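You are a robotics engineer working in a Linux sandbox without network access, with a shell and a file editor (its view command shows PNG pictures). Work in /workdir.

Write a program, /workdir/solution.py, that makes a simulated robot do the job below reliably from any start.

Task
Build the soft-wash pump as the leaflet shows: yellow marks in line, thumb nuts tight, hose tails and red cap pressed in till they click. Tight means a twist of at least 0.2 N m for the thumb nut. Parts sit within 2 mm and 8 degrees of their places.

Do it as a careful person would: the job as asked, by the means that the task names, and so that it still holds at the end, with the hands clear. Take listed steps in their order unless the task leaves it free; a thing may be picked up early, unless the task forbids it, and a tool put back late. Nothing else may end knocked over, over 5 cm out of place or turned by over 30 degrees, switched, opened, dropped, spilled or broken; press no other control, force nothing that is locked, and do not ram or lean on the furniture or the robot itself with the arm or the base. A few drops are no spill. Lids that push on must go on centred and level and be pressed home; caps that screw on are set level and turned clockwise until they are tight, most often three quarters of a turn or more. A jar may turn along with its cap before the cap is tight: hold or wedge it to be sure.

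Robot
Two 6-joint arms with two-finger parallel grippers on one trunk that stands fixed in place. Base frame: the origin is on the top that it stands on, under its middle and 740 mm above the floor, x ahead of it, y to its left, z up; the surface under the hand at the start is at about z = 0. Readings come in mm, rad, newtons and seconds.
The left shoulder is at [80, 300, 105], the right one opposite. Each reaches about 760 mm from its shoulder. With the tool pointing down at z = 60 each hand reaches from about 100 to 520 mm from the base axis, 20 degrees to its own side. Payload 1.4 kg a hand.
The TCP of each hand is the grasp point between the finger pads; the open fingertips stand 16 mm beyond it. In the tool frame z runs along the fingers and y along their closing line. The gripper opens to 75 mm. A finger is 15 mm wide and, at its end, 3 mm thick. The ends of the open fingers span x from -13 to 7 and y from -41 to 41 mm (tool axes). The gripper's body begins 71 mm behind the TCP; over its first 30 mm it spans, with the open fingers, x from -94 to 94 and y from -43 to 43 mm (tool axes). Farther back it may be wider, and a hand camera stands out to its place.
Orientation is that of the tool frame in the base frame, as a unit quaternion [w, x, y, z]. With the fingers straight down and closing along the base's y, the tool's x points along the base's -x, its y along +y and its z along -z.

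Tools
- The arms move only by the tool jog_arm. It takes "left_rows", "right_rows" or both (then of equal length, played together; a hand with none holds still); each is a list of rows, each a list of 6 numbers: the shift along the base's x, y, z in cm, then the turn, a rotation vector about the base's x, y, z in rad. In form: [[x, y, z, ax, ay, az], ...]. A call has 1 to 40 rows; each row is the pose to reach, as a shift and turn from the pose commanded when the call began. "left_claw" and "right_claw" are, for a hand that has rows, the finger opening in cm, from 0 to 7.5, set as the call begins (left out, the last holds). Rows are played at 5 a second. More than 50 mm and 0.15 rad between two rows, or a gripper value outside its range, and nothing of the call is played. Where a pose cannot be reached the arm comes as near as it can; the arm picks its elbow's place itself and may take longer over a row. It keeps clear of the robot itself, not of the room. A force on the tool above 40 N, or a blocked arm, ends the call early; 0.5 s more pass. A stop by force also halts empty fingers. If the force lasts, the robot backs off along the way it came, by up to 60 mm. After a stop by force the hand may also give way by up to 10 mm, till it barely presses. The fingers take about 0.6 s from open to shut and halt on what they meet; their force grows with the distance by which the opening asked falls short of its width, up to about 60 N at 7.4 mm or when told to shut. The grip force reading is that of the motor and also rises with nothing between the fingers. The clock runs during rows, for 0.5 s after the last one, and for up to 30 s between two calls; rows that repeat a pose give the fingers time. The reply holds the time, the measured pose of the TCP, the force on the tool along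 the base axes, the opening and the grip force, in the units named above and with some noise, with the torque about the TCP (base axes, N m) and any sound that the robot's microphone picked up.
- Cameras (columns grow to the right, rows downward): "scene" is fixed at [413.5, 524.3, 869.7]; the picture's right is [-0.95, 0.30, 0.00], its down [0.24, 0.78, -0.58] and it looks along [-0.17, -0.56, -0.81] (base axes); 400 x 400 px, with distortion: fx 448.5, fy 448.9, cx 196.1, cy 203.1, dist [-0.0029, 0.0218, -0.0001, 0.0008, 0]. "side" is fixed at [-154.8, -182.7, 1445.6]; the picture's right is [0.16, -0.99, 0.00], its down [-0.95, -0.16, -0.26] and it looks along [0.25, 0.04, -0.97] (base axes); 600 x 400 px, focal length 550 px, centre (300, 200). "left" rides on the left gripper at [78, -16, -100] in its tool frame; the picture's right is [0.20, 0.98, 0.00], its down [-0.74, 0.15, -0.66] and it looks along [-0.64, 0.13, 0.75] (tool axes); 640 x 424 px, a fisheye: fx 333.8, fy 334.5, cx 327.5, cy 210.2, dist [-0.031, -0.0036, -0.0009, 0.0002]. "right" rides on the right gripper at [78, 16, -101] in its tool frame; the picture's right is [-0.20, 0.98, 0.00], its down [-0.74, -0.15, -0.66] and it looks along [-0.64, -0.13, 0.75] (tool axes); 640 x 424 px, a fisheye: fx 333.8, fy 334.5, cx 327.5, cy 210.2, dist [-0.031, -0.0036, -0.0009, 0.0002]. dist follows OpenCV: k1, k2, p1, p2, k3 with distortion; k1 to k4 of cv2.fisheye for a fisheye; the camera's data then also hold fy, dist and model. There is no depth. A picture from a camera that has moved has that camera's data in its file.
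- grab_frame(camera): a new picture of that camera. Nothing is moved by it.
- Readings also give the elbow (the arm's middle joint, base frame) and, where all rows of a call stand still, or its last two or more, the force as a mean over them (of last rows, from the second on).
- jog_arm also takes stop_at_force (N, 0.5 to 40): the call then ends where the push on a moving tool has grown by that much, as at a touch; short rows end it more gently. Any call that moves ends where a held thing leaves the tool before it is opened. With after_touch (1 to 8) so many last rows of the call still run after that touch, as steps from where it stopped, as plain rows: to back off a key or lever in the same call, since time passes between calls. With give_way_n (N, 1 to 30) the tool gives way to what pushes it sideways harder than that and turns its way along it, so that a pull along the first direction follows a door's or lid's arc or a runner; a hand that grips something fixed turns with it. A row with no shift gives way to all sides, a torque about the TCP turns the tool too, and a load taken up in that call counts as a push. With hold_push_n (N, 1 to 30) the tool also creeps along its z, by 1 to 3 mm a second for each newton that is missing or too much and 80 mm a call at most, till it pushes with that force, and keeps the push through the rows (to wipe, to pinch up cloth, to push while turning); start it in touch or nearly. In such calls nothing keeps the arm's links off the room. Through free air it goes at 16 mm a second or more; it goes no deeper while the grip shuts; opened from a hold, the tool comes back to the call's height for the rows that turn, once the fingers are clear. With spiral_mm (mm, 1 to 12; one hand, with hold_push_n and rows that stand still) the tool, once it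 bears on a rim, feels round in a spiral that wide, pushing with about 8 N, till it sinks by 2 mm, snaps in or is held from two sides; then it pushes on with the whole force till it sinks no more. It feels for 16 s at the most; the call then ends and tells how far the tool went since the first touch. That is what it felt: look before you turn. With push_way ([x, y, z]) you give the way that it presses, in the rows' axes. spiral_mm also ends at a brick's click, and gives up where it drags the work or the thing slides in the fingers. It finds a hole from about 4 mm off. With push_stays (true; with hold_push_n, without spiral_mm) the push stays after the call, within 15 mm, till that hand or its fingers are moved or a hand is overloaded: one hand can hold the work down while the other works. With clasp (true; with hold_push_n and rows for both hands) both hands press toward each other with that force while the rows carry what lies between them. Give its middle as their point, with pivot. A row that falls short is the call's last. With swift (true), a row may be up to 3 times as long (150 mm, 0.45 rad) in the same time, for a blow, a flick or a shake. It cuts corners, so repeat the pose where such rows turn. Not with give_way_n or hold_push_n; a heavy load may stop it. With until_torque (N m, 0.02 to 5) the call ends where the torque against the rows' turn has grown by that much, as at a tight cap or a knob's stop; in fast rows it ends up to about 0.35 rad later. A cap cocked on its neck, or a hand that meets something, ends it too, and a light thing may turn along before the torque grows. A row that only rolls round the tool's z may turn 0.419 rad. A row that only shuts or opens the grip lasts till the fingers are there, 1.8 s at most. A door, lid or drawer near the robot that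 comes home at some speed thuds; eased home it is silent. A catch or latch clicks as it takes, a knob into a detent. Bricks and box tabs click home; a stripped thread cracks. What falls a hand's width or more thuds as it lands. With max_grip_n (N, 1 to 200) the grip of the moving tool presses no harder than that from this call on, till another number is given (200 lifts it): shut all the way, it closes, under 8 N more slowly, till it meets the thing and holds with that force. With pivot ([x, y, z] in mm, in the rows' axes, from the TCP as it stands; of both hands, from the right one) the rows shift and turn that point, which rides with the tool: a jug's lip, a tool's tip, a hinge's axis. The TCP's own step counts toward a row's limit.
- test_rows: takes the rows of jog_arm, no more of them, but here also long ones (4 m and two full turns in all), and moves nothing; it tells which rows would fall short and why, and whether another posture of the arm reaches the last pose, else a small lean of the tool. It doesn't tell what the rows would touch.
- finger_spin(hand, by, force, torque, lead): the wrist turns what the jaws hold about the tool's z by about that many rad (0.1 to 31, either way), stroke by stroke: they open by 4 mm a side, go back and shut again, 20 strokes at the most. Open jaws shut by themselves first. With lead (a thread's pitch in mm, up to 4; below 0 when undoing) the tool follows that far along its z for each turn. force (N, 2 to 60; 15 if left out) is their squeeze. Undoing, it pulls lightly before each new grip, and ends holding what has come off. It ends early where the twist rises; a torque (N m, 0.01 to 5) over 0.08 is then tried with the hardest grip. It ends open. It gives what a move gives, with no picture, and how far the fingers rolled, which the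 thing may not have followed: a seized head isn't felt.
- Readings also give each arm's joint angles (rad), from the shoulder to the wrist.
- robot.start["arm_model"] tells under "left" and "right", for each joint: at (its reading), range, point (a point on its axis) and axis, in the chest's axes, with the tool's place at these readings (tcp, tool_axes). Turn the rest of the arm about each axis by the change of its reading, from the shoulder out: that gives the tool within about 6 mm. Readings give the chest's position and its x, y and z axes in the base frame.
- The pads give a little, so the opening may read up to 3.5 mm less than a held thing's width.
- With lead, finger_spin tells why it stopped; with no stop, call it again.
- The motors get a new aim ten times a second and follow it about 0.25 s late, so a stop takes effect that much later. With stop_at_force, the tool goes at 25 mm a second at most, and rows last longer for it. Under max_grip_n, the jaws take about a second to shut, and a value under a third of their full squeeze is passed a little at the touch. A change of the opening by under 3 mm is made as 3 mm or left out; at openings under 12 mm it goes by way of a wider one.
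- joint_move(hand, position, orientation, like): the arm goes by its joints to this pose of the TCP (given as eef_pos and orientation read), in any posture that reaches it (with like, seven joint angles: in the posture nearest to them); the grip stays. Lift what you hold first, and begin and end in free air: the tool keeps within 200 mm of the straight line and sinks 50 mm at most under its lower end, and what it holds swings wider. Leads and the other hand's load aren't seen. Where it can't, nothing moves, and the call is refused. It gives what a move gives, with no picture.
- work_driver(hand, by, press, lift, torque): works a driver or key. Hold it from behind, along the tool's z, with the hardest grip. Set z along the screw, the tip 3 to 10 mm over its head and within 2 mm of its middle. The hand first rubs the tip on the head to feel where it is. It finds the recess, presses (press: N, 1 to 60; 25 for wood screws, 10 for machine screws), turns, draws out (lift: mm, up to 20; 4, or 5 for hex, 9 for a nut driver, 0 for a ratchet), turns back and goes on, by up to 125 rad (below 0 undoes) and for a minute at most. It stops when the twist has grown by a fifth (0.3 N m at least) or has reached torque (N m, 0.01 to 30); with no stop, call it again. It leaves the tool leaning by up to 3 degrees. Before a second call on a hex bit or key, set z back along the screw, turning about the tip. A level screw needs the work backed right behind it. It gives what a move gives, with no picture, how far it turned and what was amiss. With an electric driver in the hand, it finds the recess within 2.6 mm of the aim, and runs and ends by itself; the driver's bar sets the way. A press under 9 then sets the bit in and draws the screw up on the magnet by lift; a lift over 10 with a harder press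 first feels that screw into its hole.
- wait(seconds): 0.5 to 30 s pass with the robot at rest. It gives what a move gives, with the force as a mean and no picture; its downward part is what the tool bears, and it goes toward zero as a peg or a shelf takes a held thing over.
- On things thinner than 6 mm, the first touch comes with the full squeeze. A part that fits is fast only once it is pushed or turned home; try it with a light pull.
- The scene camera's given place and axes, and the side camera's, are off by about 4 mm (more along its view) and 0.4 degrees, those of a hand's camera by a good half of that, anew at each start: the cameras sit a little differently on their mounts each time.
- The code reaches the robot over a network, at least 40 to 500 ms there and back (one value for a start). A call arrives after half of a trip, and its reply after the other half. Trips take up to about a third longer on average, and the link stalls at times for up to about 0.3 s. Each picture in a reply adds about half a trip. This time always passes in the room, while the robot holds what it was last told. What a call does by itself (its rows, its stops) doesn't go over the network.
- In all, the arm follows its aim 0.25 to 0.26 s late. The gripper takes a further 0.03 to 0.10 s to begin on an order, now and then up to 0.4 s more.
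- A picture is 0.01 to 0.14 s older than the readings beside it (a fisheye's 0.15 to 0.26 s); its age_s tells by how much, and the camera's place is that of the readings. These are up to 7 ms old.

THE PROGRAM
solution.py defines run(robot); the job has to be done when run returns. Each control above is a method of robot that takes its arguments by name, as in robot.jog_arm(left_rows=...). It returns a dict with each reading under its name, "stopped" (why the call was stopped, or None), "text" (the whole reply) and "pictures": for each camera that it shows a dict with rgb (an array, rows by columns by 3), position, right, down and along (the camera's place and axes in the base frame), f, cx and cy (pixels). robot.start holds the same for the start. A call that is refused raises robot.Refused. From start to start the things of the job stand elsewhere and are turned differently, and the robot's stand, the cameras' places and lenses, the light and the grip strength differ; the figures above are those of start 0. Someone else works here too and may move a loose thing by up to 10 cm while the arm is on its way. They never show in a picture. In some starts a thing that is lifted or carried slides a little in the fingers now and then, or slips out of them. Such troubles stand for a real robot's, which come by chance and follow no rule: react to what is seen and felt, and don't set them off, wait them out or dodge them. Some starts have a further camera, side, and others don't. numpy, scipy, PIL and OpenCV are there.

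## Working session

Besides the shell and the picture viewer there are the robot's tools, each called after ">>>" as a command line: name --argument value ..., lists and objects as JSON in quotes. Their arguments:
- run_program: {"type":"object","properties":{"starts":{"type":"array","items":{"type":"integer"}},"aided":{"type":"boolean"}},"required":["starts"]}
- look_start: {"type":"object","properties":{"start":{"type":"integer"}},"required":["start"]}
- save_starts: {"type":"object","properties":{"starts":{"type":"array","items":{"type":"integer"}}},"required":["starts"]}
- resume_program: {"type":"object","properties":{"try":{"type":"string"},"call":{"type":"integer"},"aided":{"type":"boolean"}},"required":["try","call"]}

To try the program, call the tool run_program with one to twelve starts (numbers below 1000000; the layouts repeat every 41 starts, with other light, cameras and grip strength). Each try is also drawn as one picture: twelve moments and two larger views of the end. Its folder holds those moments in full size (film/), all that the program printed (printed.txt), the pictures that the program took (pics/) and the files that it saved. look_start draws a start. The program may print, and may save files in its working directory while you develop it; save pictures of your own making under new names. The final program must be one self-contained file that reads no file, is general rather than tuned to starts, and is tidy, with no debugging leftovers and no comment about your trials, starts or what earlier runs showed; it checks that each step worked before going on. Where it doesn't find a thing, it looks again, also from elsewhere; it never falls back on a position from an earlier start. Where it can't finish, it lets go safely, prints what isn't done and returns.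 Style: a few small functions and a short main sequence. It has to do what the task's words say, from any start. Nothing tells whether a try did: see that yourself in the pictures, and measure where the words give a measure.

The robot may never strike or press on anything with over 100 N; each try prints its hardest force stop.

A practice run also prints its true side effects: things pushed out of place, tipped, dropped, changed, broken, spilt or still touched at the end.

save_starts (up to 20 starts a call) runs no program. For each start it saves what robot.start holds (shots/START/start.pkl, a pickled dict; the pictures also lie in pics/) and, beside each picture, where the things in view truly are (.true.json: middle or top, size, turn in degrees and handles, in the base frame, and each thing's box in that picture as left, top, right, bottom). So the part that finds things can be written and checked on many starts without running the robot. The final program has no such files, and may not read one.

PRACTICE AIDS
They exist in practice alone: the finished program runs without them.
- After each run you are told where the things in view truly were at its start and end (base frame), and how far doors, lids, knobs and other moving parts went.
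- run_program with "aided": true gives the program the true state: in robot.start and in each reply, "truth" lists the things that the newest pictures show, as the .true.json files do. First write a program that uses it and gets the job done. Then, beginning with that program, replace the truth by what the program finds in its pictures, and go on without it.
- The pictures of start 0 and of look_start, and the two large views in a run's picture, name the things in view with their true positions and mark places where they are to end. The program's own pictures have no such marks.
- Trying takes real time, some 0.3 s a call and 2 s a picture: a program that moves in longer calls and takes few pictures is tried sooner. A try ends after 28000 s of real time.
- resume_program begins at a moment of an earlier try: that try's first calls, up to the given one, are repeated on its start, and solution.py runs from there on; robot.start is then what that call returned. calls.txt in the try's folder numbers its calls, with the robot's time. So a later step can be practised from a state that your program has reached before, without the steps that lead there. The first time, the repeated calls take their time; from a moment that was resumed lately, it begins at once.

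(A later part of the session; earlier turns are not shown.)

View /workdir/v/a.png

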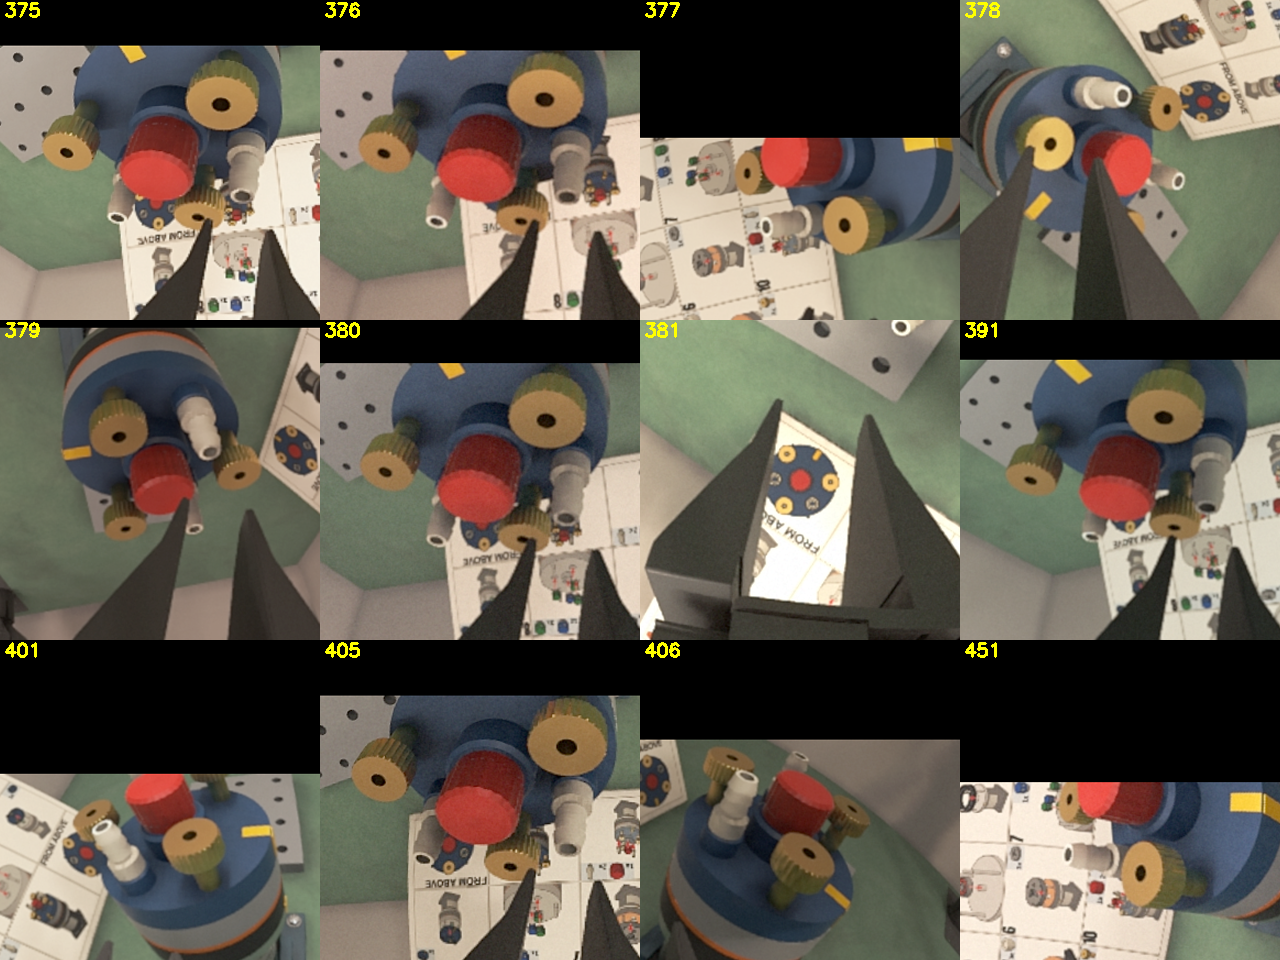

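```bash
cd /workdir; cat src/j_identify.py; cat src/m_handling.py
```

```text
# ---------------------------------------------------------------- telling the parts and their poses

RESTING = [6, 6, 2.5, 0.02, 0.02, 0.3]
ALONE = np.eye(4)


def coat_of(kind):
    """The part's body as its hues divide it, and the hue of each of its solids."""
    shape, hues = COATS.get(kind) or (SHAPES[kind], [KINDS[kind].hue] * len(SHAPES[kind].solids))
    return shape, [HUES[hue] for hue in hues]


def hues_of(kind):
    """The hues that speak for the part."""
    return np.flatnonzero((WORTH[[hue for hue in coat_of(kind)[1] if hue]] > 0.5).any(0))


def silhouette(shot, frame, shape, values, ends=None):
    """The corner of the patch of a picture that the body covers, and the patch with the values of its solids.

    The ends that face the camera may have values of their own.
    """
    circle = np.array([polar(1, a) for a in np.linspace(0, 2 * np.pi, 16, endpoint=False)])
    rims = apply(frame, [[(x, y, z) + r * circle for z in (low, high)] for x, y, low, high, r in shape.solids])
    pixels = shot.project(rims.reshape(-1, 3)).reshape(*rims.shape[:3], 2)
    away = np.linalg.norm(rims.mean(2) - shot.frame[:3, 3], axis=2)
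    corner = np.floor(pixels.min((0, 1, 2))).astype(int) - 3
    mask = np.zeros(np.ceil(pixels.max((0, 1, 2)) - corner + 4).astype(int)[::-1], np.uint8)
    fine = ((pixels - corner) * 8).round().astype(np.int32)
    for k in np.argsort(-away.mean(1)):
        cv2.fillConvexPoly(mask, cv2.convexHull(fine[k].reshape(-1, 2)), values[k], shift=3)
        if ends:
            cv2.fillConvexPoly(mask, fine[k, away[k].argmin()], ends[k], shift=3)
    return corner, mask


def patch(image, corner, size, outside=0):
    return cv2.warpAffine(image, np.c_[np.eye(2), -corner], tuple(int(n) for n in size), flags=cv2.INTER_NEAREST,
                          borderValue=outside)


def explain(shots, thing):
    """Takes the pixels that a known thing covers out of the shots' hues."""
    for shot in shots:
        corner, mask = silhouette(shot, thing.frame, thing.shape, [1] * len(thing.shape.solids))
        shot.hues[patch(cv2.dilate(mask, np.ones((7, 7))), -corner, shot.hues.shape[::-1]) > 0] = UNKNOWN


def slide_over(shots, kind, frame, reach):
    """The frame shifted over the bench to where the part covers most of its hues, and that area."""
    steps = np.arange(-reach, reach + 0.1, 1.5)
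    shifts = np.stack(np.meshgrid(steps, steps, [0.0]), -1)[:, :, 0]
    middle, total = apply(frame, UP * SHAPES[kind].height / 2), 0
    for shot in shots:
        corner, mask = silhouette(shot, frame, *coat_of(kind))
        moves = (shot.project(middle + shifts.reshape(-1, 3)) - shot.project(middle)).reshape(shifts.shape[:2] + (2,))
        pad = int(np.abs(moves).max()) + 2
        hues = patch(shot.hues, corner - pad, np.array(mask.shape[::-1]) + 2 * pad, UNKNOWN)
        areas = sum(cv2.matchTemplate(WORTH[hue][hues], (mask == hue).astype(np.float32), cv2.TM_CCORR)
                    for hue in set(coat_of(kind)[1]) if hue)
        pixel = np.linalg.norm(middle - shot.frame[:3, 3]) / shot.focal[0]
        total = total + cv2.remap(cv2.dilate(areas, np.ones((3, 3))) + areas, (moves + pad).astype(np.float32), None,
                                  cv2.INTER_LINEAR) * pixel ** 2 / 2
    return shifted(frame, shifts[np.unravel_index(total.argmax(), total.shape)]), total.max() / len(shots)


def fill(shot, kind, frame):
    """The share of the part's known pixels that have the right hue."""
    corner, mask = silhouette(shot, frame, *coat_of(kind))
    inside = patch(shot.hues, corner, mask.shape[::-1], UNKNOWN)[mask > 0]
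    return (WORTH[mask[mask > 0], inside] > 0.5).sum() / max((inside != UNKNOWN).sum(), 0.3 * len(inside), 1)


def mottle(shot, thing, reach=9):
    """The share of the variance of the colours on and about a part of two steps that its faces leave unexplained."""
    corner, mask = silhouette(shot, thing.frame, thing.shape, [1, 2], [3, 4])
    mask[(mask == 0) & (cv2.dilate(mask, np.ones((7, 7))) > 0)] = 5
    logs = np.log(patch(shot.rgb, corner - reach, np.array(mask.shape[::-1]) + 2 * reach) + 8)
    logs -= logs.mean((0, 1))

    def scatter(region):
        images = *cv2.split(logs), (logs ** 2).sum(2)
        sums = [cv2.matchTemplate(image, region.astype(np.float32), cv2.TM_CCORR) for image in images]
        return sums[3] - (np.array(sums[:3]) ** 2).sum(0) / region.sum()

    return (sum(scatter(mask == face) for face in np.unique(mask)[1:]) / scatter(mask > 0)).min()


def fit_resting(shots, kind, frame, others=()):
    """Fits the body in each shot alone, as their poses differ a little; gives the fits and their mean frame."""
    bodies = [(SHAPES[kind], ALONE)]
    fits = []
    for shot in shots:
        start = search_edges(shot, bodies, frame, 5, others, 1)[0]
        fits.append(fit_edges([shot], bodies, start, RESTING, (4, 3, 2, 2), others, frame))
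    weights = np.array([(fit.share ** 2 * fit.count + 1e-6) / np.linalg.norm(frame[:3, 3] - shot.frame[:3, 3]) ** 2
                        for shot, fit in zip(shots, fits)])
    step = np.average([between(frame, fit.frame) for fit in fits], 0, weights)
    return fits, twisted(frame, step * (1, 1, 0, 0, 0, 1))


def best_shots(shots, place, count=3):
    """The nearest shots that have the place in plain view."""
    def plain(shot):
        pixels = shot.project(place + np.r_[np.eye(3), -np.eye(3)] * 6)
        return shot.shows(pixels).all() and (shot.hues[tuple(pixels.round().astype(int).T[::-1])] != UNKNOWN).sum() > 3

    good = filter(plain, shots)
    return sorted(good, key=lambda shot: np.linalg.norm(shot.frame[:3, 3] - place))[:count]


def rest_poses(scene, kind, place):
    """For each way in which the part can rest at the place, its poses. In the rack it may stand in a hole."""
    shape = SHAPES[kind]
    for level in sorted({scene.level(place + polar(12, angle)) for angle in range(6)}):
        for tilt in KINDS[kind].rests:
            yaws = np.arange(16) * np.pi / 8 if 0 < tilt < FLIPPED else [0]
            yield [shape.resting(tilt, yaw, np.r_[place[:2], level]) for yaw in yaws]
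        if level == RACK_TOP and len(shape.solids) > 1:
            yield [shape.resting(0, 0, np.r_[place[:2], level - min(shape.solids[0, 3], 11)])]


def judged(shots, kind, frame, others):
    """The part fitted near the frame, with how well it explains the edges and hues of the shots."""
    fits, frame = fit_resting(shots, kind, frame, others)
    thing = Thing(kind, frame)
    thing.edges = np.mean([fit.share for fit in fits])
    thing.fill = np.mean([fill(shot, kind, fit.frame) for shot, fit in zip(shots, fits)])
    thing.merit = thing.edges - max(0, abs(thing.fill - KINDS[kind].share) - 0.15)
    return thing


def small_part(scene, shots, kinds, hue, place, others, expected=None):
    """Of the small parts of these kinds and this hue, in all their resting poses, the likeliest at the place."""
    guesses, count = [], 12 if expected is None else 30
    for kind in (kind for kind in kinds if kind not in PLATES and HUES[hue] in hues_of(kind)):
        for rank, frames in enumerate(rest_poses(scene, kind, place)):
            slid = sorted((slide_over(shots, kind, frame, 15) for frame in frames), key=lambda pair: -pair[1])
            bonus = 0.08 * (rank == 0) - 0.15 * (hue != KINDS[kind].hue)
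            guesses += [(kind, frame, area, bonus) for frame, area in slid[:count // 3]]
    guesses = [(judged(shots, kind, frame, others), area, bonus)
               for kind, frame, area, bonus in sorted(guesses, key=lambda guess: -guess[2])[:count]]
    if expected is not None:
        thing = judged(shots, expected.kind, expected.frame, others)
        area = slide_over(shots, thing.kind, thing.frame, 3)[1]
        guesses.append((thing, area, 0.02 + 0.08 * (abs(lean(thing.frame) - KINDS[thing.kind].rests[0]) < 0.1)))
    most = max(100, *(area for _, area, _ in guesses))
    note(None, 'guesses', *['%s %.0f e%.2f f%.2f a%.0f =%.2f;' % (g.kind, 57.3 * lean(g.frame), g.edges, g.fill, a, g.merit + b + 0.8 * a / most) for g, a, b in sorted(guesses, key=lambda g: -g[0].merit - g[2] - 0.8 * g[1] / most)[:3]])
    return max(guesses, key=lambda guess: guess[0].merit + 0.8 * guess[1] / most + guess[2])[0]


def right_way_up(shots, thing, others):
    """The standing piston on its stem or on its head, as the shades of its faces tell; its outline hardly does."""
    foot = thing.middle - UP * thing.shape.height / 2
    ways = [judged(shots, thing.kind, thing.shape.resting(tilt, 0, foot), others) for tilt in (0, FLIPPED)]
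    upright, flipped = (np.mean([np.log(mottle(shot, way)) for shot in shots]) for way in ways)
    note(None, 'FLIP', np.exp(flipped - upright))
    return ways[bool(flipped < upright - 0.1)]


def turn_plate(shots, kind, frame, others):
    """The plate near the frame, turned so that its holes and bosses lie on those of the shots."""
    yaws = np.arange(0, 2 * np.pi if kind == "cover" else THIRD, np.pi / 45)
    scores = np.zeros(len(yaws))
    for shot, fit in zip(shots, fit_resting(shots, kind, frame, others)[0]):
        for k, yaw in enumerate(yaws):
            _, pixels, normals = shot.outline([(SHAPES[kind], fit.frame @ standing((0, 0, 0), yaw))], others)
            if len(pixels):
                offsets, strengths = shot.nearest_edges(pixels, normals, 2)
                scores[k] += np.mean(strengths / (strengths + 4) * np.exp(-offsets ** 2 / 2))
    return judged(shots, kind, frame @ standing((0, 0, 0), yaws[scores.argmax()]), others)


def plate_place(shots, kind, middle, reach):
    """Where the top view looks most like this plate, and how much."""
    view, hues = TopView(shots, middle, reach, SHAPES[kind].solids[0, 3]), hues_of(kind)
    inside = view.share(HUES["mat"], 15) if kind == "housing" else view.share(hues, 34)
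    return view.peak(view.share(hues, 50, 37) * inside.clip(None, 0.7) / 0.7)


def hue_peaks(shots, kinds, middle, reach):
    """The places in the top view where a hue of the small parts of these kinds gathers, with that hue."""
    view = TopView(shots, middle, reach)
    for hue in (hue for hue in HUES if any(HUES[hue] in hues_of(kind) for kind in kinds if kind not in PLATES)):
        scores = view.share(HUES[hue], 16 if hue == "red" else 7)
        for _ in range(16):
            place, score = view.peak(scores)
            if score < (0.22 if hue == "red" else 0.35):
                break
            scores[view.near(place, 14)] = 0
            if TopView(shots, place, 6).votes[HUES[hue]].mean() > 0.15 or hue == "red":
                yield hue, place


def read_unexplained(scene, shots, skip=None):
    """Gives the shots the hues of all that is not known."""
    for shot in shots:
        read_hues(scene, shot.placed())
    for thing in scene.loose:
        if thing is not skip:
            explain(shots, thing)


def take_stock(scene, shots, middle=(300, 0), reach=690):
    """Adds the missing parts that the shots show within reach of the middle."""
    def accept(thing):
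        filled = thing.fill / KINDS[thing.kind].share
        plain = thing.edges > 0.42 and filled > 0.5 and thing.edges + filled > 1.12
        behind_arm = thing.middle[0] < 30 and abs(thing.middle[1]) > 190
        if plain and not behind_arm and not scene.crowds(thing):
            note(None, 'FOUND', thing.kind, thing.middle, 57.3 * lean(thing.frame), thing.edges, thing.fill)
            scene.loose.append(thing)
            explain(shots, thing)

    read_unexplained(scene, shots)
    kinds = missing(scene)
    for kind in (kind for kind in kinds if kind in PLATES):
        place, score = plate_place(shots, kind, middle, reach)
        near = best_shots(shots, place)
        if score > 0.55 and near:
            frame = slide_over(near, kind, standing(place * (1, 1, 0)), 15)[0]
            accept(turn_plate(near, kind, frame, scene.bodies()))
    for hue, place in hue_peaks(shots, kinds, middle, reach):
        if best_shots(shots, place):
            accept(small_part(scene, best_shots(shots, place), kinds, hue, place, scene.bodies()))


# ---------------------------------------------------------------- picking up and putting down

def lose(scene, thing, place):
    """Forgets where the thing is, so that it will be looked for."""
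    scene.loose = [other for other in scene.loose if other is not thing]
    scene.last_seen = place
    return Trouble(f"the {thing.kind} is not where it was")


def inspect(scene, shots, thing):
    """The part that pictures from close by show at the thing's place, or None if the last one shows none."""
    shot, others = shots[-1], scene.bodies(thing)
    read_unexplained(scene, shots, thing)
    start = search_edges(shot, thing.body, thing.frame, 25, others)[0]
    near = fit_edges([shot], thing.body, start, RESTING, others=others, guess=thing.frame).frame
    near = shifted(thing.frame, near[:3, 3] - thing.frame[:3, 3])
    if thing.kind in PLATES:
        found = turn_plate(shots, thing.kind, near, others)
        found.frame = min(found.frame @ turns_of(thing.kind), key=lambda frame: np.linalg.norm(between(near, frame)[3:]))
    else:
        found = small_part(scene, shots, KINDS, KINDS[thing.kind].hue, thing.middle, others, Thing(thing.kind, near))
        if found.kind == "piston" and abs(found.frame[2, 2]) > 0.95:
            found = right_way_up(shots, found, others)
        found.frame = aligned(pose(thing.frame[:3, :3], found.frame[:3, 3]), found.frame[:3, 2])
    note(shot, 'INSPECT', thing.kind, found.kind, found.middle - thing.middle, 57.3 * np.linalg.norm(between(thing.frame, found.frame)[3:]), found.edges, found.fill, draw=[(found.body, found.frame, others)])
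    plain = found.edges > 0.35 and fill(shot, found.kind, found.frame) > 0.45 * KINDS[found.kind].share
    return found if plain else None


def alike(thing, found):
    return (found is not None and found.kind == thing.kind and np.linalg.norm(found.middle - thing.middle) < 18
            and np.linalg.norm(between(thing.frame, found.frame)[3:]) < 0.22)


def approach(scene, thing, move):
    """Brings the hand over the thing and makes sure that it lies as was thought, in doubt also from above.

    Gives the picture from over the thing.
    """
    arm = move.arm
    shot = look_from(scene, arm, arm.solve(tool_at(thing, move, HOVER)))
    found = inspect(scene, [shot], thing)
    sure = alike(thing, found) and found.edges > 0.55
    postures = [] if sure else view_postures(scene, arm, thing.middle, (160, 240), (0.85, 1.45), 15000)
    if len(postures):
        nearest = postures[np.linalg.norm(postures - arm.aim, axis=1).argmin()]
        found = inspect(scene, [shot, look_from(scene, arm, nearest)], thing)
    if found is None:
        raise lose(scene, thing, thing.middle)
    if not alike(thing, found):
        scene.loose[scene.loose.index(thing)] = found
        scene.vain.pop()
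        raise Trouble(f"the {thing.kind} lies otherwise than was thought")
    thing.frame = found.frame
    return look_from(scene, arm, arm.solve(tool_at(thing, move, HOVER))) if len(postures) else shot


def locate(scene, shots, thing, reach):
    """Fits a resting thing anew in pictures from close by, the last of which is new."""
    views, others = [shot.close_up() for shot in shots], scene.bodies(thing)
    start = search_edges(views[-1], thing.body, thing.frame, reach, others)[0]
    fit = fit_edges(views, thing.body, start, RESTING, others=others, guess=thing.frame)
    note(shots[-1], 'locate', thing.kind, between(thing.frame, fit.frame) * DEG, fit, draw=[(thing.body, fit.frame, others)])
    if fit.share < 0.3:
        raise lose(scene, thing, thing.middle)
    thing.frame = fit.frame


def close_on(arm, width):
    """Shuts the fingers gently, and hard only if they meet the width: a hard grip would flick a part that sits badly away."""
    arm.grip(0, max_grip_n=6)
    note(None, 'gentle', arm.gap - width)
    arm.grip(0 if arm.gap > width - 2.5 else width + PICK_SLACK, max_grip_n=200)


def pick(scene, thing, move):
    """Grips the thing with the hand that was readied for the move, and lifts it."""
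    arm, grasp, hold, way, _ = move
    scene.vain.append(tool_at(thing, move))
    shots = [approach(scene, thing, move)]
    locate(scene, shots, thing, 8)
    arm.glide(tool_at(thing, move, 12))
    arm.settle(0.015, 8)
    shots.append(look(scene, arm))
    locate(scene, shots, thing, 8)
    for _ in range(3):
        free = arm.reach(tool_at(thing, move))
        locate(scene, shots + [look(scene, arm)], thing, 4)
        miss = arm.away_from(tool_at(thing, move))
        if not (free and 1.8 < miss < 10):
            break
    found = inv(arm.tool()) @ thing.frame
    if miss < 6:
        close_on(arm, hold.width)
    note(None, 'gap', arm.gap, hold.width, arm.reply[arm.name + '_gripper_force'], miss)
    if not -4.5 < arm.gap - hold.width < 2.5:
        arm.grip(hold.width + PICK_SLACK)
        arm.glide(shifted(arm.tool(), way * HOVER))
        raise Trouble(f"the {thing.kind} was missed")
    arm.held = Thing(thing.kind, squeezed(found, grasp, hold))
    arm.held.width = hold.width
    scene.loose.remove(thing)
    scene.vain.pop()
    arm.glide(shifted(arm.tool(arm.aim), way * HOVER), 12, 0)
    refit_held(scene, look(scene, arm), 1.0)


def squeezed(frame, grasp, hold):
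    """A part's frame in the tool's axes once the closing fingers have centred it and turned it square."""
    band = pose(None, UP * (hold.low + hold.high) / 2)
    frame = aligned(frame @ band, unit(frame[:3, 2] * ((0, 1, 0) if abs(frame[1, 2]) > 0.85 else (1, 0, 1))))
    frame[1, 3] = (inv(grasp) @ band)[1, 3]
    return frame @ inv(band)


def check_grip(scene, arm):
    if arm.gap < arm.held.width - 5:
        thing, arm.held = arm.held, None
        raise lose(scene, thing, arm.tool()[:3, 3])


def refit_held(scene, shot, sideways=0.2):
    """Measures where the part sits in the fingers, between which it can slide and tilt."""
    arm, held = shot.arm, shot.arm.held
    check_grip(scene, arm)
    view, tool = shot.close_up(), arm.tool(shot.angles)
    others, guess = scene.pump() if held.kind not in PLATES else [], tool @ held.frame
    axes, turn = np.kron(np.eye(2), tool[:3, :3]), 0.04 if held.kind in PLATES else 0.015
    prior = axes @ np.diag(np.array([0.5, sideways, 0.5, turn, turn, turn]) ** -2) @ axes.T
    starts = [guess, search_edges(view, held.body, guess, 16, others)[0]]
    starts += [guess @ standing((0, 0, 0), yaw) for yaw in (-0.2, -0.1, 0.1, 0.2) if held.kind in PLATES]
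    fits = [fit_edges([view], held.body, start, prior, (4, 3, 2, 2), others, guess) for start in starts]
    fit = max(fits, key=lambda fit: fit.share + (fit is fits[0]) * (0.03 if held.kind in PLATES else 0.1))
    note(shot, 'held', between(held.frame, inv(tool) @ fit.frame) * DEG, *fits, draw=[(held.body, fit.frame, others)])
    held.frame = inv(tool) @ fit.frame


def let_go(arm, rise):
    arm.grip(arm.held.width + RELEASE_SLACK + 1)
    arm.held = None
    arm.glide(shifted(arm.tool(arm.aim), UP * rise), 10)


def best_tool(scene, arm, frames, rise):
    """The tool pose that brings the held part to one of the frames most easily, or None."""
    tools = frames @ inv(arm.held.frame)
    costs = strain(scene, arm, tools, [arm.held.width + RELEASE_SLACK, arm.gap], rise, scene.bodies())
    if costs.min() < NEVER: note(None, 'best tool', costs.min())
    return tools[costs.argmin()] if costs.min() < NEVER else None


def other_stops(scene, thing):
    """Any stops at which the thing can rest, on free spots."""
    for spot, tilt in itertools.product(itertools.islice(free_spots(scene, thing), 10), KINDS[thing.kind].rests):
        for yaw in np.arange(12 if thing.kind in PLATES or 0 < tilt < FLIPPED else 1) * np.pi / 6:
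            yield Stop(*[thing.shape.resting(tilt, yaw, spot)] * 2, None, None)


def put_down(scene, arm, *planned):
    """Leaves the held part at the planned stop, or else at any other; a little above it if the fingers are in the way."""
    kind = arm.held.kind
    for stop, above in itertools.product([*planned, *other_stops(scene, arm.held)], (0, 3, 6)):
        tool = best_tool(scene, arm, shifted(stop.release, UP * above) @ (AROUND[:1] if kind in PLATES else AROUND), HOVER)
        if tool is not None:
            break
    else:
        raise Trouble(f"no place was found to put the {kind} down")
    park(scene, scene.other(arm))
    travel(scene, arm, arm.solve(shifted(tool, UP * HOVER)))
    check_grip(scene, arm)
    arm.glide(shifted(tool, UP * 8))
    arm.settle(0.015, 8)
    arm.glide(shifted(tool, -UP), 3)
    let_go(arm, HOVER)
    scene.loose.append(Thing(kind, stop.rest))
```

```bash
cd /workdir; cat mk.sh; cat dev.py; cat fin.py; cat tr.sh; ls runs/058_start381 | head; ls runs/058_start381/pics | tail -30
```

```text
#!/bin/bash
# mk.sh [test file] [checkpoint]: development build
cd /workdir; cat src/[a-y]_*.py aid.py ${1:-src/z_main.py} dbg.py > solution.py
if [ -n "$2" ]; then echo "SAVED = _zl.decompress(_b64.b64decode('$(python3 -c "import sys,zlib,base64;print(base64.b64encode(zlib.compress(open('$2','rb').read())).decode())")'))" >> solution.py
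python3 -c "
import pickle,pickletools
for op,a,_ in pickletools.genops(open('$2','rb').read()):
    if op.name.startswith('BININT'): print('resume at call',a); break"
else echo "SAVED = None" >> solution.py; fi
python3 -m py_compile solution.py
import glob,pickle,json,sys
exec(''.join(open(f).read() for f in sorted(glob.glob('/workdir/src/[a-y]_*.py'))))
np.set_printoptions(suppress=True,linewidth=200,precision=2)
def draw(shot,bodies,others=(),crop=None,sc=2,text='',at=None):
    _,px,_=shot.outline(bodies,others) if bodies else (0,np.zeros((0,2)),0)
    im=(255*(shot.rgb[:,:,::-1].clip(0,255)/255.)**0.65).astype(np.uint8); im[shot.masked]=im[shot.masked]*0.8+(0,0,40)
    if crop:
        m=at if at is not None else ((px.min(0)+px.max(0))/2 if len(px) else np.array([320,150])); M=np.array([[sc,0,crop/2*sc-sc*m[0]],[0,sc,crop/2*sc-sc*m[1]]]); size=(int(crop*sc),)*2
    else: M=np.array([[sc,0,0],[0,sc,0.]]); size=(int(640*sc),int(424*sc))
    im=cv2.warpAffine(im,M,size,flags=cv2.INTER_CUBIC)
    for u in px@M[:,:2].T+M[:,2]: cv2.circle(im,tuple(np.round(u).astype(int)),0 if sc<1.5 else 1,(255,255,0),-1)
    cv2.putText(im,text,(3,12),0,0.42,(0,255,255),1); return im
def sheet(ims,cols,name='a'):
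    ims=list(ims)
    while len(ims)%cols: ims.append(ims[0]*0)
    cv2.imwrite(f'/workdir/v/{name}.png',np.vstack([np.hstack(ims[i:i+cols]) for i in range(0,len(ims),cols)]))

class FakeRobot:
    def __init__(s,st): s.start=st
def load(run):
    d=glob.glob(f'/workdir/runs/{run}')[0]
    st,LOG=pickle.load(open(d+'/log.pkl','rb'))[:2]
    if 'right' not in st['pictures'] or 'left' not in st['pictures']: st=pickle.load(open('/workdir/shots/%s/start.pkl'%d.split('start')[-1],'rb'))
    arms={h:Arm(FakeRobot(st),h) for h in HANDS}
    fs=sorted([f for f in glob.glob(d+'/pics/*.png') if not f.split('/')[-1].startswith('000_') and f.endswith(('left.png','right.png'))],key=lambda f:int(f.split('/')[-1].split('_')[0]))
    fs=fs[-len(LOG):]
    class L:
        def __len__(s): return len(LOG)
        def __getitem__(s,i):
            e=LOG[i]; pic=dict(st['pictures'][e['h']]); pic['rgb']=cv2.imread(fs[i])[:,:,::-1]
            sh=Shot(pic); a=arms[e['h']]; sh.arm,sh.angles,sh.gap,sh.frame,sh.n,sh.e=a,e['angles'],e['gap'],e['frame'],i,e
            a.errors=e['errors']; sh.masked=np.unpackbits(e['masked']).reshape(424,640)>0; sh.file=fs[i]; return sh
    return arms,L()

import io,time
def checkpoint_of(path):
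    st=pickle.load(open(path.rsplit('/',1)[0]+'/log.pkl','rb'))[0]; robot=FakeRobot(st)
    class U(pickle.Unpickler):
        def persistent_load(s,i): return robot if i=='robot' else st if i=='reply' else None if i=='none' else globals()[i[6:]] if i[0]=='c' else SHAPES[i[6:]]
    sc=U(open(path,"rb")).load()[1]; sc.vain=[]; return sc
def note(*a,**k): pass
DEG=np.array([1,1,1,57.3,57.3,57.3])
# builds the final solution.py from src/, without the development hooks
import glob,re,sys
s=''.join(open(f).read() for f in sorted(glob.glob('/workdir/src/[a-z]_*.py')))
s=s.replace("restore(robot, SAVED) if SAVED else Scene(robot)","Scene(robot)").replace("if not SAVED: persist(scene, prepare); checkpoint(scene, 0)","persist(scene, prepare)")
out=[l for l in s.split('\n') if not re.match(r'\s*(if .*: )?(note|checkpoint)\(',l)]
s=re.sub(r'\n{4,}','\n\n\n','\n'.join(out))
assert not re.search(r'\b(note|checkpoint|SAVED|DEG|truth|TRUTH)\b',s), re.findall(r'.*\b(?:note|checkpoint|SAVED|DEG|truth)\b.*',s)
open(sys.argv[1] if len(sys.argv)>1 else '/workdir/solution.py','w').write(s)
compile(s,'solution.py','exec')
#!/bin/bash
# tr.sh RUN pattern lines : notes from the last PLAN before the trouble
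awk -v p="$2" '/PLAN/{buf=""} {buf=buf"\n"$0} $0~"TROUBLE.*"p{print buf; exit}' runs/$1/notes.txt | grep -v "miss \|stops so\|guesses\|CHECKPOINT\| pump \| part \|best tool" | sed 's/  */ /g' | cut -c1-${4:-130} | head -${3:-50}
calls.txt
film
film.png
pics
printed.txt
solution.py
842_right.json
842_right.png
849_left.json
849_left.png
900_left.json
900_left.png
909_right.json
909_right.png
912_right.json
912_right.png
914_right.json
914_right.png
918_right.json
918_right.png
921_right.json
921_right.png
929_right.json
929_right.png
930_left.json
930_left.png
933_right.json
933_right.png
934_left.json
934_left.png
937_left.json
937_left.png
943_left.json
943_left.png
999_left.json
999_left.png
```

```bash
cd /workdir; cat src/a_base.py src/b_shapes.py src/f_scene.py
```

```text
"""Builds the soft-wash pump with two soft arms, guided by the hand cameras.

Lengths are in mm, angles in rad. A pose is a 4 x 4 matrix. The frame of a part has its origin in
the middle of the face that goes down in the pump, and z up along its axis.
"""
import contextlib
import copy
import functools
import itertools
from collections import namedtuple

import cv2
import numpy as np
from scipy.optimize import differential_evolution, least_squares
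from scipy.spatial.transform import Rotation

HANDS = ("left", "right")
UP = np.array([0.0, 0.0, 1.0])
TOOL_DOWN = np.diag([-1.0, 1.0, -1.0])
THIRD = 2 * np.pi / 3


# ---------------------------------------------------------------- geometry

def rot(vector):
    return cv2.Rodrigues(np.array(vector, float))[0]


def rotvec(matrix):
    return Rotation.from_matrix(matrix).as_rotvec()


def pose(turn=None, place=(0, 0, 0)):
    out = np.eye(4)
    out[:3, :3] = np.eye(3) if turn is None else turn
    out[:3, 3] = place
    return out


def inv(frame):
    return pose(frame[:3, :3].T, -frame[:3, 3] @ frame[:3, :3])


def apply(frame, points):
    return np.asarray(points, float) @ frame[:3, :3].T + frame[:3, 3]


def shifted(frame, by):
    return pose(frame[:3, :3], frame[:3, 3] + by)


def twisted(frame, twist):
    """The frame shifted by twist[:3] and turned about its own origin by twist[3:]."""
    return pose(rot(twist[3:]) @ frame[:3, :3], frame[:3, 3] + twist[:3])


def between(start, end):
    return np.r_[end[:3, 3] - start[:3, 3], rotvec(end[:3, :3] @ start[:3, :3].T)]


def turned(frame, vector, about):
    return pose(rot(vector), about) @ shifted(frame, -np.asarray(about, float))


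def unit(vector):
    return vector / (np.linalg.norm(vector, axis=-1, keepdims=True) + 1e-12)


def polar(radius, angle, height=0.0):
    return np.array([radius * np.cos(angle), radius * np.sin(angle), height])


def heading(vector):
    return np.arctan2(vector[1], vector[0])


def standing(place, yaw=0.0):
    return pose(rot(UP * yaw), place)


def aligned(frame, axis):
    """The frame turned the shortest way about its origin so that its z lies along the axis."""
    cross = np.cross(frame[:3, 2], axis)
    angle = np.arctan2(np.linalg.norm(cross), frame[:3, 2] @ axis)
    way = unit(cross) if np.linalg.norm(cross) > 1e-9 else frame[:3, 0]
    return twisted(frame, np.r_[0, 0, 0, way * angle])


def lean(frame):
    return np.arccos(np.clip(frame[2, 2], -1, 1))


# ---------------------------------------------------------------- the parts

class Shape:
    """A body made of upright cylinders (x, y, low, high, radius), with further circles (x, y, height, radius) on it."""

    def __init__(self, solids, circles=(), bore=0.0):
        self.solids = np.array(solids, float)
        self.bore = bore
        self.radius = (np.hypot(*self.solids[:, :2].T) + self.solids[:, 4]).max()
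        rims = [(x, y, z, r) for x, y, low, high, r in solids for z in (low, high)] + list(circles)
        points, tangents = [], []
        for x, y, z, r in rims:
            angles = np.linspace(0, 2 * np.pi, int(12 + 2 * r), endpoint=False)
            points += [polar(r, a, z) + (x, y, 0) for a in angles]
            tangents += [polar(1, a + np.pi / 2) for a in angles]
        self.rims, self.tangents = np.array(points), np.array(tangents)
        self.height = self.rims[:, 2].max()

    def edges(self, eye):
        """Points and directions of the rims and of the outline seen from the eye."""
        points, tangents = [self.rims], [self.tangents]
        for x, y, low, high, r in self.solids:
            away = eye[:2] - (x, y)
            spread = np.arccos(min(1.0, r / (np.hypot(*away) + 1e-6)))
            count = int(2 + (high - low) / 2)
            rise = np.outer(low + (high - low) * (np.arange(count) + 0.5) / count, UP)
            for side in (-1, 1):
                points.append(polar(r, heading(away) + side * spread) + (x, y, 0) + rise)
                tangents.append(np.tile(UP, (count, 1)))
        return np.vstack(points), np.vstack(tangents)

    def hides(self, eye, points, skin=0.35):
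        """Which of the points lie behind or inside the body, seen from the eye."""
        x, y, low, high, r = self.solids.T
        way = points - eye
        way[:, 2] = np.where(np.abs(way[:, 2]) < 1e-6, 1e-6, way[:, 2])
        square = (way[:, :2] ** 2).sum(1)[:, None] + 1e-9
        middle = -(way[:, :1] * (eye[0] - x) + way[:, 1:2] * (eye[1] - y)) / square
        miss = ((eye[0] - x) ** 2 + (eye[1] - y) ** 2) / square - middle ** 2
        half = np.sqrt(np.maximum((r - skin) ** 2 / square - miss, 0))
        ends = (low + skin - eye[2]) / way[:, 2:], (high - skin - eye[2]) / way[:, 2:]
        enter = np.maximum(np.maximum(middle - half, np.minimum(*ends)), 0)
        leave = np.minimum(np.minimum(middle + half, np.maximum(*ends)), 1)
        hit = enter < leave
        if self.bore:
            free = np.sqrt(np.maximum((self.bore + skin) ** 2 / square - miss, 0))
            hit &= (enter < middle - free) | (leave > middle + free)
        return hit.any(1)

    def resting(self, tilt, yaw, place):
        """The body's frame when it rests at this tilt with its middle over the place."""
        turn = rot(UP * yaw) @ rot((0, tilt, 0))
        return pose(turn, place - turn[:, 2] * (1, 1, 0) * self.height / 2 - UP * (self.rims @ turn[2]).min())

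    def balls(self, frame):
        """Balls (x, y, z, radius) along the body's rims, placed by the frame."""
        points = apply(frame, self.rims[::6])
        return np.c_[points, np.ones(len(points))]

    def distance(self, points):
        x, y, low, high, r = self.solids.T
        out = np.hypot(points[..., :1] - x, points[..., 1:2] - y)
        out = np.maximum(out - r, self.bore - out) if self.bore else out - r
        over = np.maximum(points[..., 2:] - high, low - points[..., 2:])
        return (np.hypot(np.maximum(out, 0), np.maximum(over, 0)) + np.minimum(np.maximum(out, over), 0)).min(-1)


class Block:
    """A convex body: a box, with further faces (normal, point) cut off."""

    def __init__(self, low, high, *cuts):
        faces = [(e, high) for e in np.eye(3)] + [(-e, low) for e in np.eye(3)] + list(cuts)
        self.normals = unit(np.array([normal for normal, _ in faces], float))
        self.offsets = (self.normals * [point for _, point in faces]).sum(1)

    def distance(self, points):
        return (points @ self.normals.T - self.offsets).max(-1)

    def hides(self, eye, points, skin=0.0):
        height, rate = self.offsets - skin - self.normals @ eye, (points - eye) @ self.normals.T + 1e-9
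        enter = np.where(rate < 0, height / rate, 0).max(1).clip(0)
        return enter < np.where(rate > 0, height / rate, 1).min(1).clip(None, 1)


class Balls:
    """A body made of balls."""

    def __init__(self, centres, radii):
        self.centres, self.radii = centres, radii

    def hides(self, eye, points, skin=0.0):
        away, way = self.centres - eye, points - eye
        along = unit(way) @ away.T
        nearest = along.clip(0, np.linalg.norm(way, axis=1, keepdims=True))
        return ((away ** 2).sum(1) - 2 * along * nearest + nearest ** 2 < (self.radii - skin) ** 2).any(1)


def ring(radius, first, *rest, count=3):
    return [(*polar(radius, first + k * THIRD)[:2], *rest) for k in range(count)]


def stack(*steps):
    """Cylinders on one axis, from (height, radius) pairs going up."""
    tops = np.cumsum([height for height, _ in steps])
    return [(0, 0, top - height, top, radius) for top, (height, radius) in zip(tops, steps)]


STUD_CIRCLE, STUD_TOP = 43.0, 70.0
SHAPES = {
    "motor": Shape([(0, 0, -10.7, 0, 52), (0, 0, 0, 12.5, 4.9)] + ring(STUD_CIRCLE, 0, 0, STUD_TOP, 2.6)),
    "housing": Shape(stack((20, 52)), ring(STUD_CIRCLE, 0, 20, 3.25) + [(0, 0, 20, 34), (0, 0, 0, 34)], bore=34),
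    "diaphragm": Shape(stack((4, 52), (11.6, 7.9)), ring(STUD_CIRCLE, 0, 4, 3.3) + ring(25, THIRD / 2, 4, 5.85)),
    "plate": Shape(stack((20, 52), (10, 10.9)),
                   ring(STUD_CIRCLE, 0, 20, 3.3) + ring(25, THIRD / 2, 20, 6.25) + [(0, 0, 30, 6.4)]),
    "cover": Shape(stack((18, 52), (16, 19), (9, 6.9)) + ring(37, -THIRD / 2, 18, 29.5, 9.8, count=2),
                   ring(STUD_CIRCLE, 0, 18, 3.3) + ring(37, -THIRD / 2, 29.5, 5.65, count=2)),
    "bearing": Shape(stack((12, 16)), [(0, 0, 12, r) for r in (5.3, 8.3, 13.45)], bore=5.3),
    "piston": Shape(stack((6.8, 5.15), (8.8, 8.9)), [(0, 0, 15.6, 5.4)]),
    "inlet": Shape(stack((6, 5.25), (10, 7.7))),
    "outlet": Shape(stack((6, 5.25), (10, 7.7))),
    "nut": Shape(stack((20, 6.0), (12, 12.65)), [(0, 0, 0, 3.2), (0, 0, 32, 3.2)]),
    "tail": Shape(stack((10, 5.2), (11.3, 8.4), (20.7, 5.4)), [(0, 0, 42, 3.2)]),
    "cap": Shape(stack((22, 15.9)), [(0, 0, 24, 14)]),
}

# Bare steel mirrors the mat, so these parts have a hue on some of their steps only.
VALVE = Shape(stack((0.5, 5.25), (5.5, 5.25), (10, 7.7)))
COATS = {"bearing": (Shape([(0, 0, 11, 12, 13.5)]), ["red"]), "inlet": (VALVE, ["grey", "mat", "green"]),
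         "outlet": (VALVE, ["grey", "mat", "blue"])}

# For each kind: its hue, the share of it that has that hue, and the tilts at which it rests, the likeliest first.
Kind = namedtuple("Kind", "hue share rests")
LEVEL, FLIPPED = np.pi / 2, np.pi
KINDS = {
    "housing": Kind("grey", 0.65, [0]),
    "diaphragm": Kind("orange", 0.95, [0]),
    "plate": Kind("grey", 1.0, [0]),
    "cover": Kind("blue", 0.9, [0]),
    "bearing": Kind("red", 0.44, [0]),
    "piston": Kind("grey", 0.95, [0, LEVEL, 1.07, FLIPPED]),
    "inlet": Kind("green", 0.8, [0, LEVEL, 1.18, FLIPPED]),
    "outlet": Kind("blue", 0.85, [0, LEVEL, 1.18, FLIPPED]),
    "nut": Kind("brass", 0.88, [LEVEL, 1.24, 0, FLIPPED]),
    "tail": Kind("grey", 0.95, [1.71, 0]),
    "cap": Kind("red", 0.82, [0, LEVEL]),
}
PLATES = ("housing", "diaphragm", "plate", "cover")


# ---------------------------------------------------------------- the bench

# What is fixed to the bench, measured from the point of its top that lies under the motor.
FLANGE, RACK_TOP, FAR = 102.0, 15.0, 2000.0
MAT_GRACE = 2.5  # the fingertips may brush the mat
MAT = Block((-400, -600, -FAR), (370, 600, FAR))
RACK = Block((-65, -312, -FAR), (85, -120, RACK_TOP))
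STAND = Block((-61, -61, -FAR), (61, 61, 9))
POST = Block((-42, -42, -FAR), (42, 42, FLANGE - 10))
WALLS = [Block((-FAR, -FAR, -FAR), (FAR, -610, FAR)), Block((375, -FAR, -FAR), (FAR, FAR, FAR)),
         Block((-FAR, 680, -FAR), (FAR, FAR, 320))]
# The leaflet, from the middle of its lower edge, and the room in which it stands.
LEAFLET = Block((0, -210, -FAR), (195, 210, 272), ((-0.906, 0, 0.423), (0, 0, 0)))
LEAFLET_ROOM = Block((120, -300, -FAR), (FAR, 300, 290), ((-0.906, 0, 0.423), (120, 0, 0)))
# The robot's own mast, and the foot of an arm.
MAST = Shape(stack((FAR, 52)))
ARM_POST = Shape(stack((130, 48)))
ARM_PLATE = Block((-38, -102, -FAR), (38, 102, 6))


class Thing:
    def __init__(self, kind, frame):
        self.kind, self.frame, self.shape = kind, frame, SHAPES[kind]
        self.body = [(self.shape, np.eye(4))]
        self.width = None
        self.sightings = []

    @property
    def middle(self):
        return apply(self.frame, UP * self.shape.height / 2)


class Scene:
    """What is known of the bench: the motor, the parts that are built on it and those that lie about."""

    def __init__(self, robot):
        self.robot = robot
        self.arms = [Arm(robot, name) for name in HANDS]
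        self.motor = self.leaflet = None
        self.built = [(SHAPES["motor"], np.eye(4))]
        self.done = 0
        self.loose, self.last_seen, self.vain = [], None, []
        self.dice = np.random.default_rng(1)

    def other(self, arm):
        return self.arms[arm is self.arms[0]]

    def ground(self):
        return standing(self.motor.frame[:3, 3] * (1, 1, 0), heading(self.motor.frame[:3, 0]))

    def pump(self):
        return [(shape, self.motor.frame @ at) for shape, at in self.built]

    def trays(self):
        """The low, flat furniture that parts can lie on."""
        return [(RACK, self.ground())] + [(ARM_PLATE, pose(None, arm.chain.base)) for arm in self.arms]

    def uprights(self):
        robot = [(MAST, np.eye(4))] + [(ARM_POST, pose(None, arm.chain.base)) for arm in self.arms]
        leaflet = (LEAFLET_ROOM, self.ground()) if self.leaflet is None else (LEAFLET, self.ground() @ self.leaflet)
        return [(block, self.ground()) for block in (POST, *WALLS)] + robot + [leaflet]

    def furniture(self):
        return self.trays() + self.uprights() + [(STAND, self.ground())]

    def level(self, place):
        """The height of the bench, or of the tray that lies there."""
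        over = [block.offsets[2] for block, frame in self.trays() if block.distance(apply(inv(frame), place * (1, 1, 0))) < 0]
        return max(over, default=0.0)

    def bodies(self, skip=None):
        return self.pump() + [(thing.shape, thing.frame) for thing in self.loose if thing is not skip]

    def crowds(self, thing):
        """Whether the thing would lie inside one that is known."""
        return any(shape.distance(apply(inv(frame), thing.middle)) < 3 for shape, frame in self.bodies())

    def failures(self, thing):
        """The tool poses at which a part that lay about here was not got."""
        return [tool for tool in self.vain if np.linalg.norm(tool[:3, 3] - thing.middle) < thing.shape.radius + 25]

    def gaps(self, points, radii, bodies, enough=40.0, floor=True):
        """How far each ball is from the bench, its furniture and the bodies."""
        flat, radii = points.reshape(-1, 3), np.broadcast_to(radii, points.shape[:-1]).ravel()
        least = np.minimum(flat[:, 2] + MAT_GRACE if floor else FAR, radii + enough)
        low, high = flat.min(0), flat.max(0)
        for shape, frame in self.furniture() + bodies:
            near = slice(None)
            if isinstance(shape, Shape) and shape is not MAST:
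                size = np.hypot(shape.radius, shape.height) + enough
                if np.linalg.norm(frame[:3, 3] - frame[:3, 3].clip(low, high)) > size + radii.max():
                    continue
                near = ((flat - frame[:3, 3]) ** 2).sum(1) < (size + radii) ** 2
            least[near] = np.minimum(least[near], shape.distance(apply(inv(frame), flat[near])))
        return (least - radii).reshape(points.shape[:-1])

    def clearance(self, arm, angles, gap, bodies=None, load=None, others=None):
        """For each posture, how far the arm and its load (balls in the tool's axes) keep from everything."""
        points, radii = arm.balls(angles, gap, load)
        radii = radii + np.where(radii > 13, 6, 0)
        least = self.gaps(points, radii, self.bodies() if bodies is None else bodies).min(-1)
        few = (radii > 13) | (np.arange(len(radii)) % 14 == 0)
        points, radii = points[:, few], radii[few]
        centres, sizes = self.other(arm).keep_out(others)
        near = np.linalg.norm(centres - centres.clip(points.min((0, 1)), points.max((0, 1))), axis=1) < sizes + 90
        for centre, size in zip(centres[near], sizes[near]):
            least = np.minimum(least, (np.linalg.norm(points - centre, axis=-1) - radii).min(-1) - size)
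        places = arm.chain.joints(angles)[1]
        for share in np.linspace(0, 0.8, 5):
            upper = places[:, 1:2] + share * (places[:, 2:3] - places[:, 1:2])
            least = np.minimum(least, (np.linalg.norm(points - upper, axis=-1) - radii)[:, :-6].min(-1) - 45)
        wrist_out = ((places[:, 4] - arm.chain.base) * spins(2, angles[:, 0])[..., 0]).sum(1)
        return np.minimum(least, wrist_out - 40)

    def in_sight(self, eye, points, bodies=()):
        return ~hidden(eye, points, self.furniture() + list(bodies))


def hidden(eye, points, bodies, skin=0.0):
    out = np.zeros(len(points), bool)
    for shape, frame in bodies:
        out |= shape.hides(apply(inv(frame), eye), apply(inv(frame), points), skin)
    return out
```

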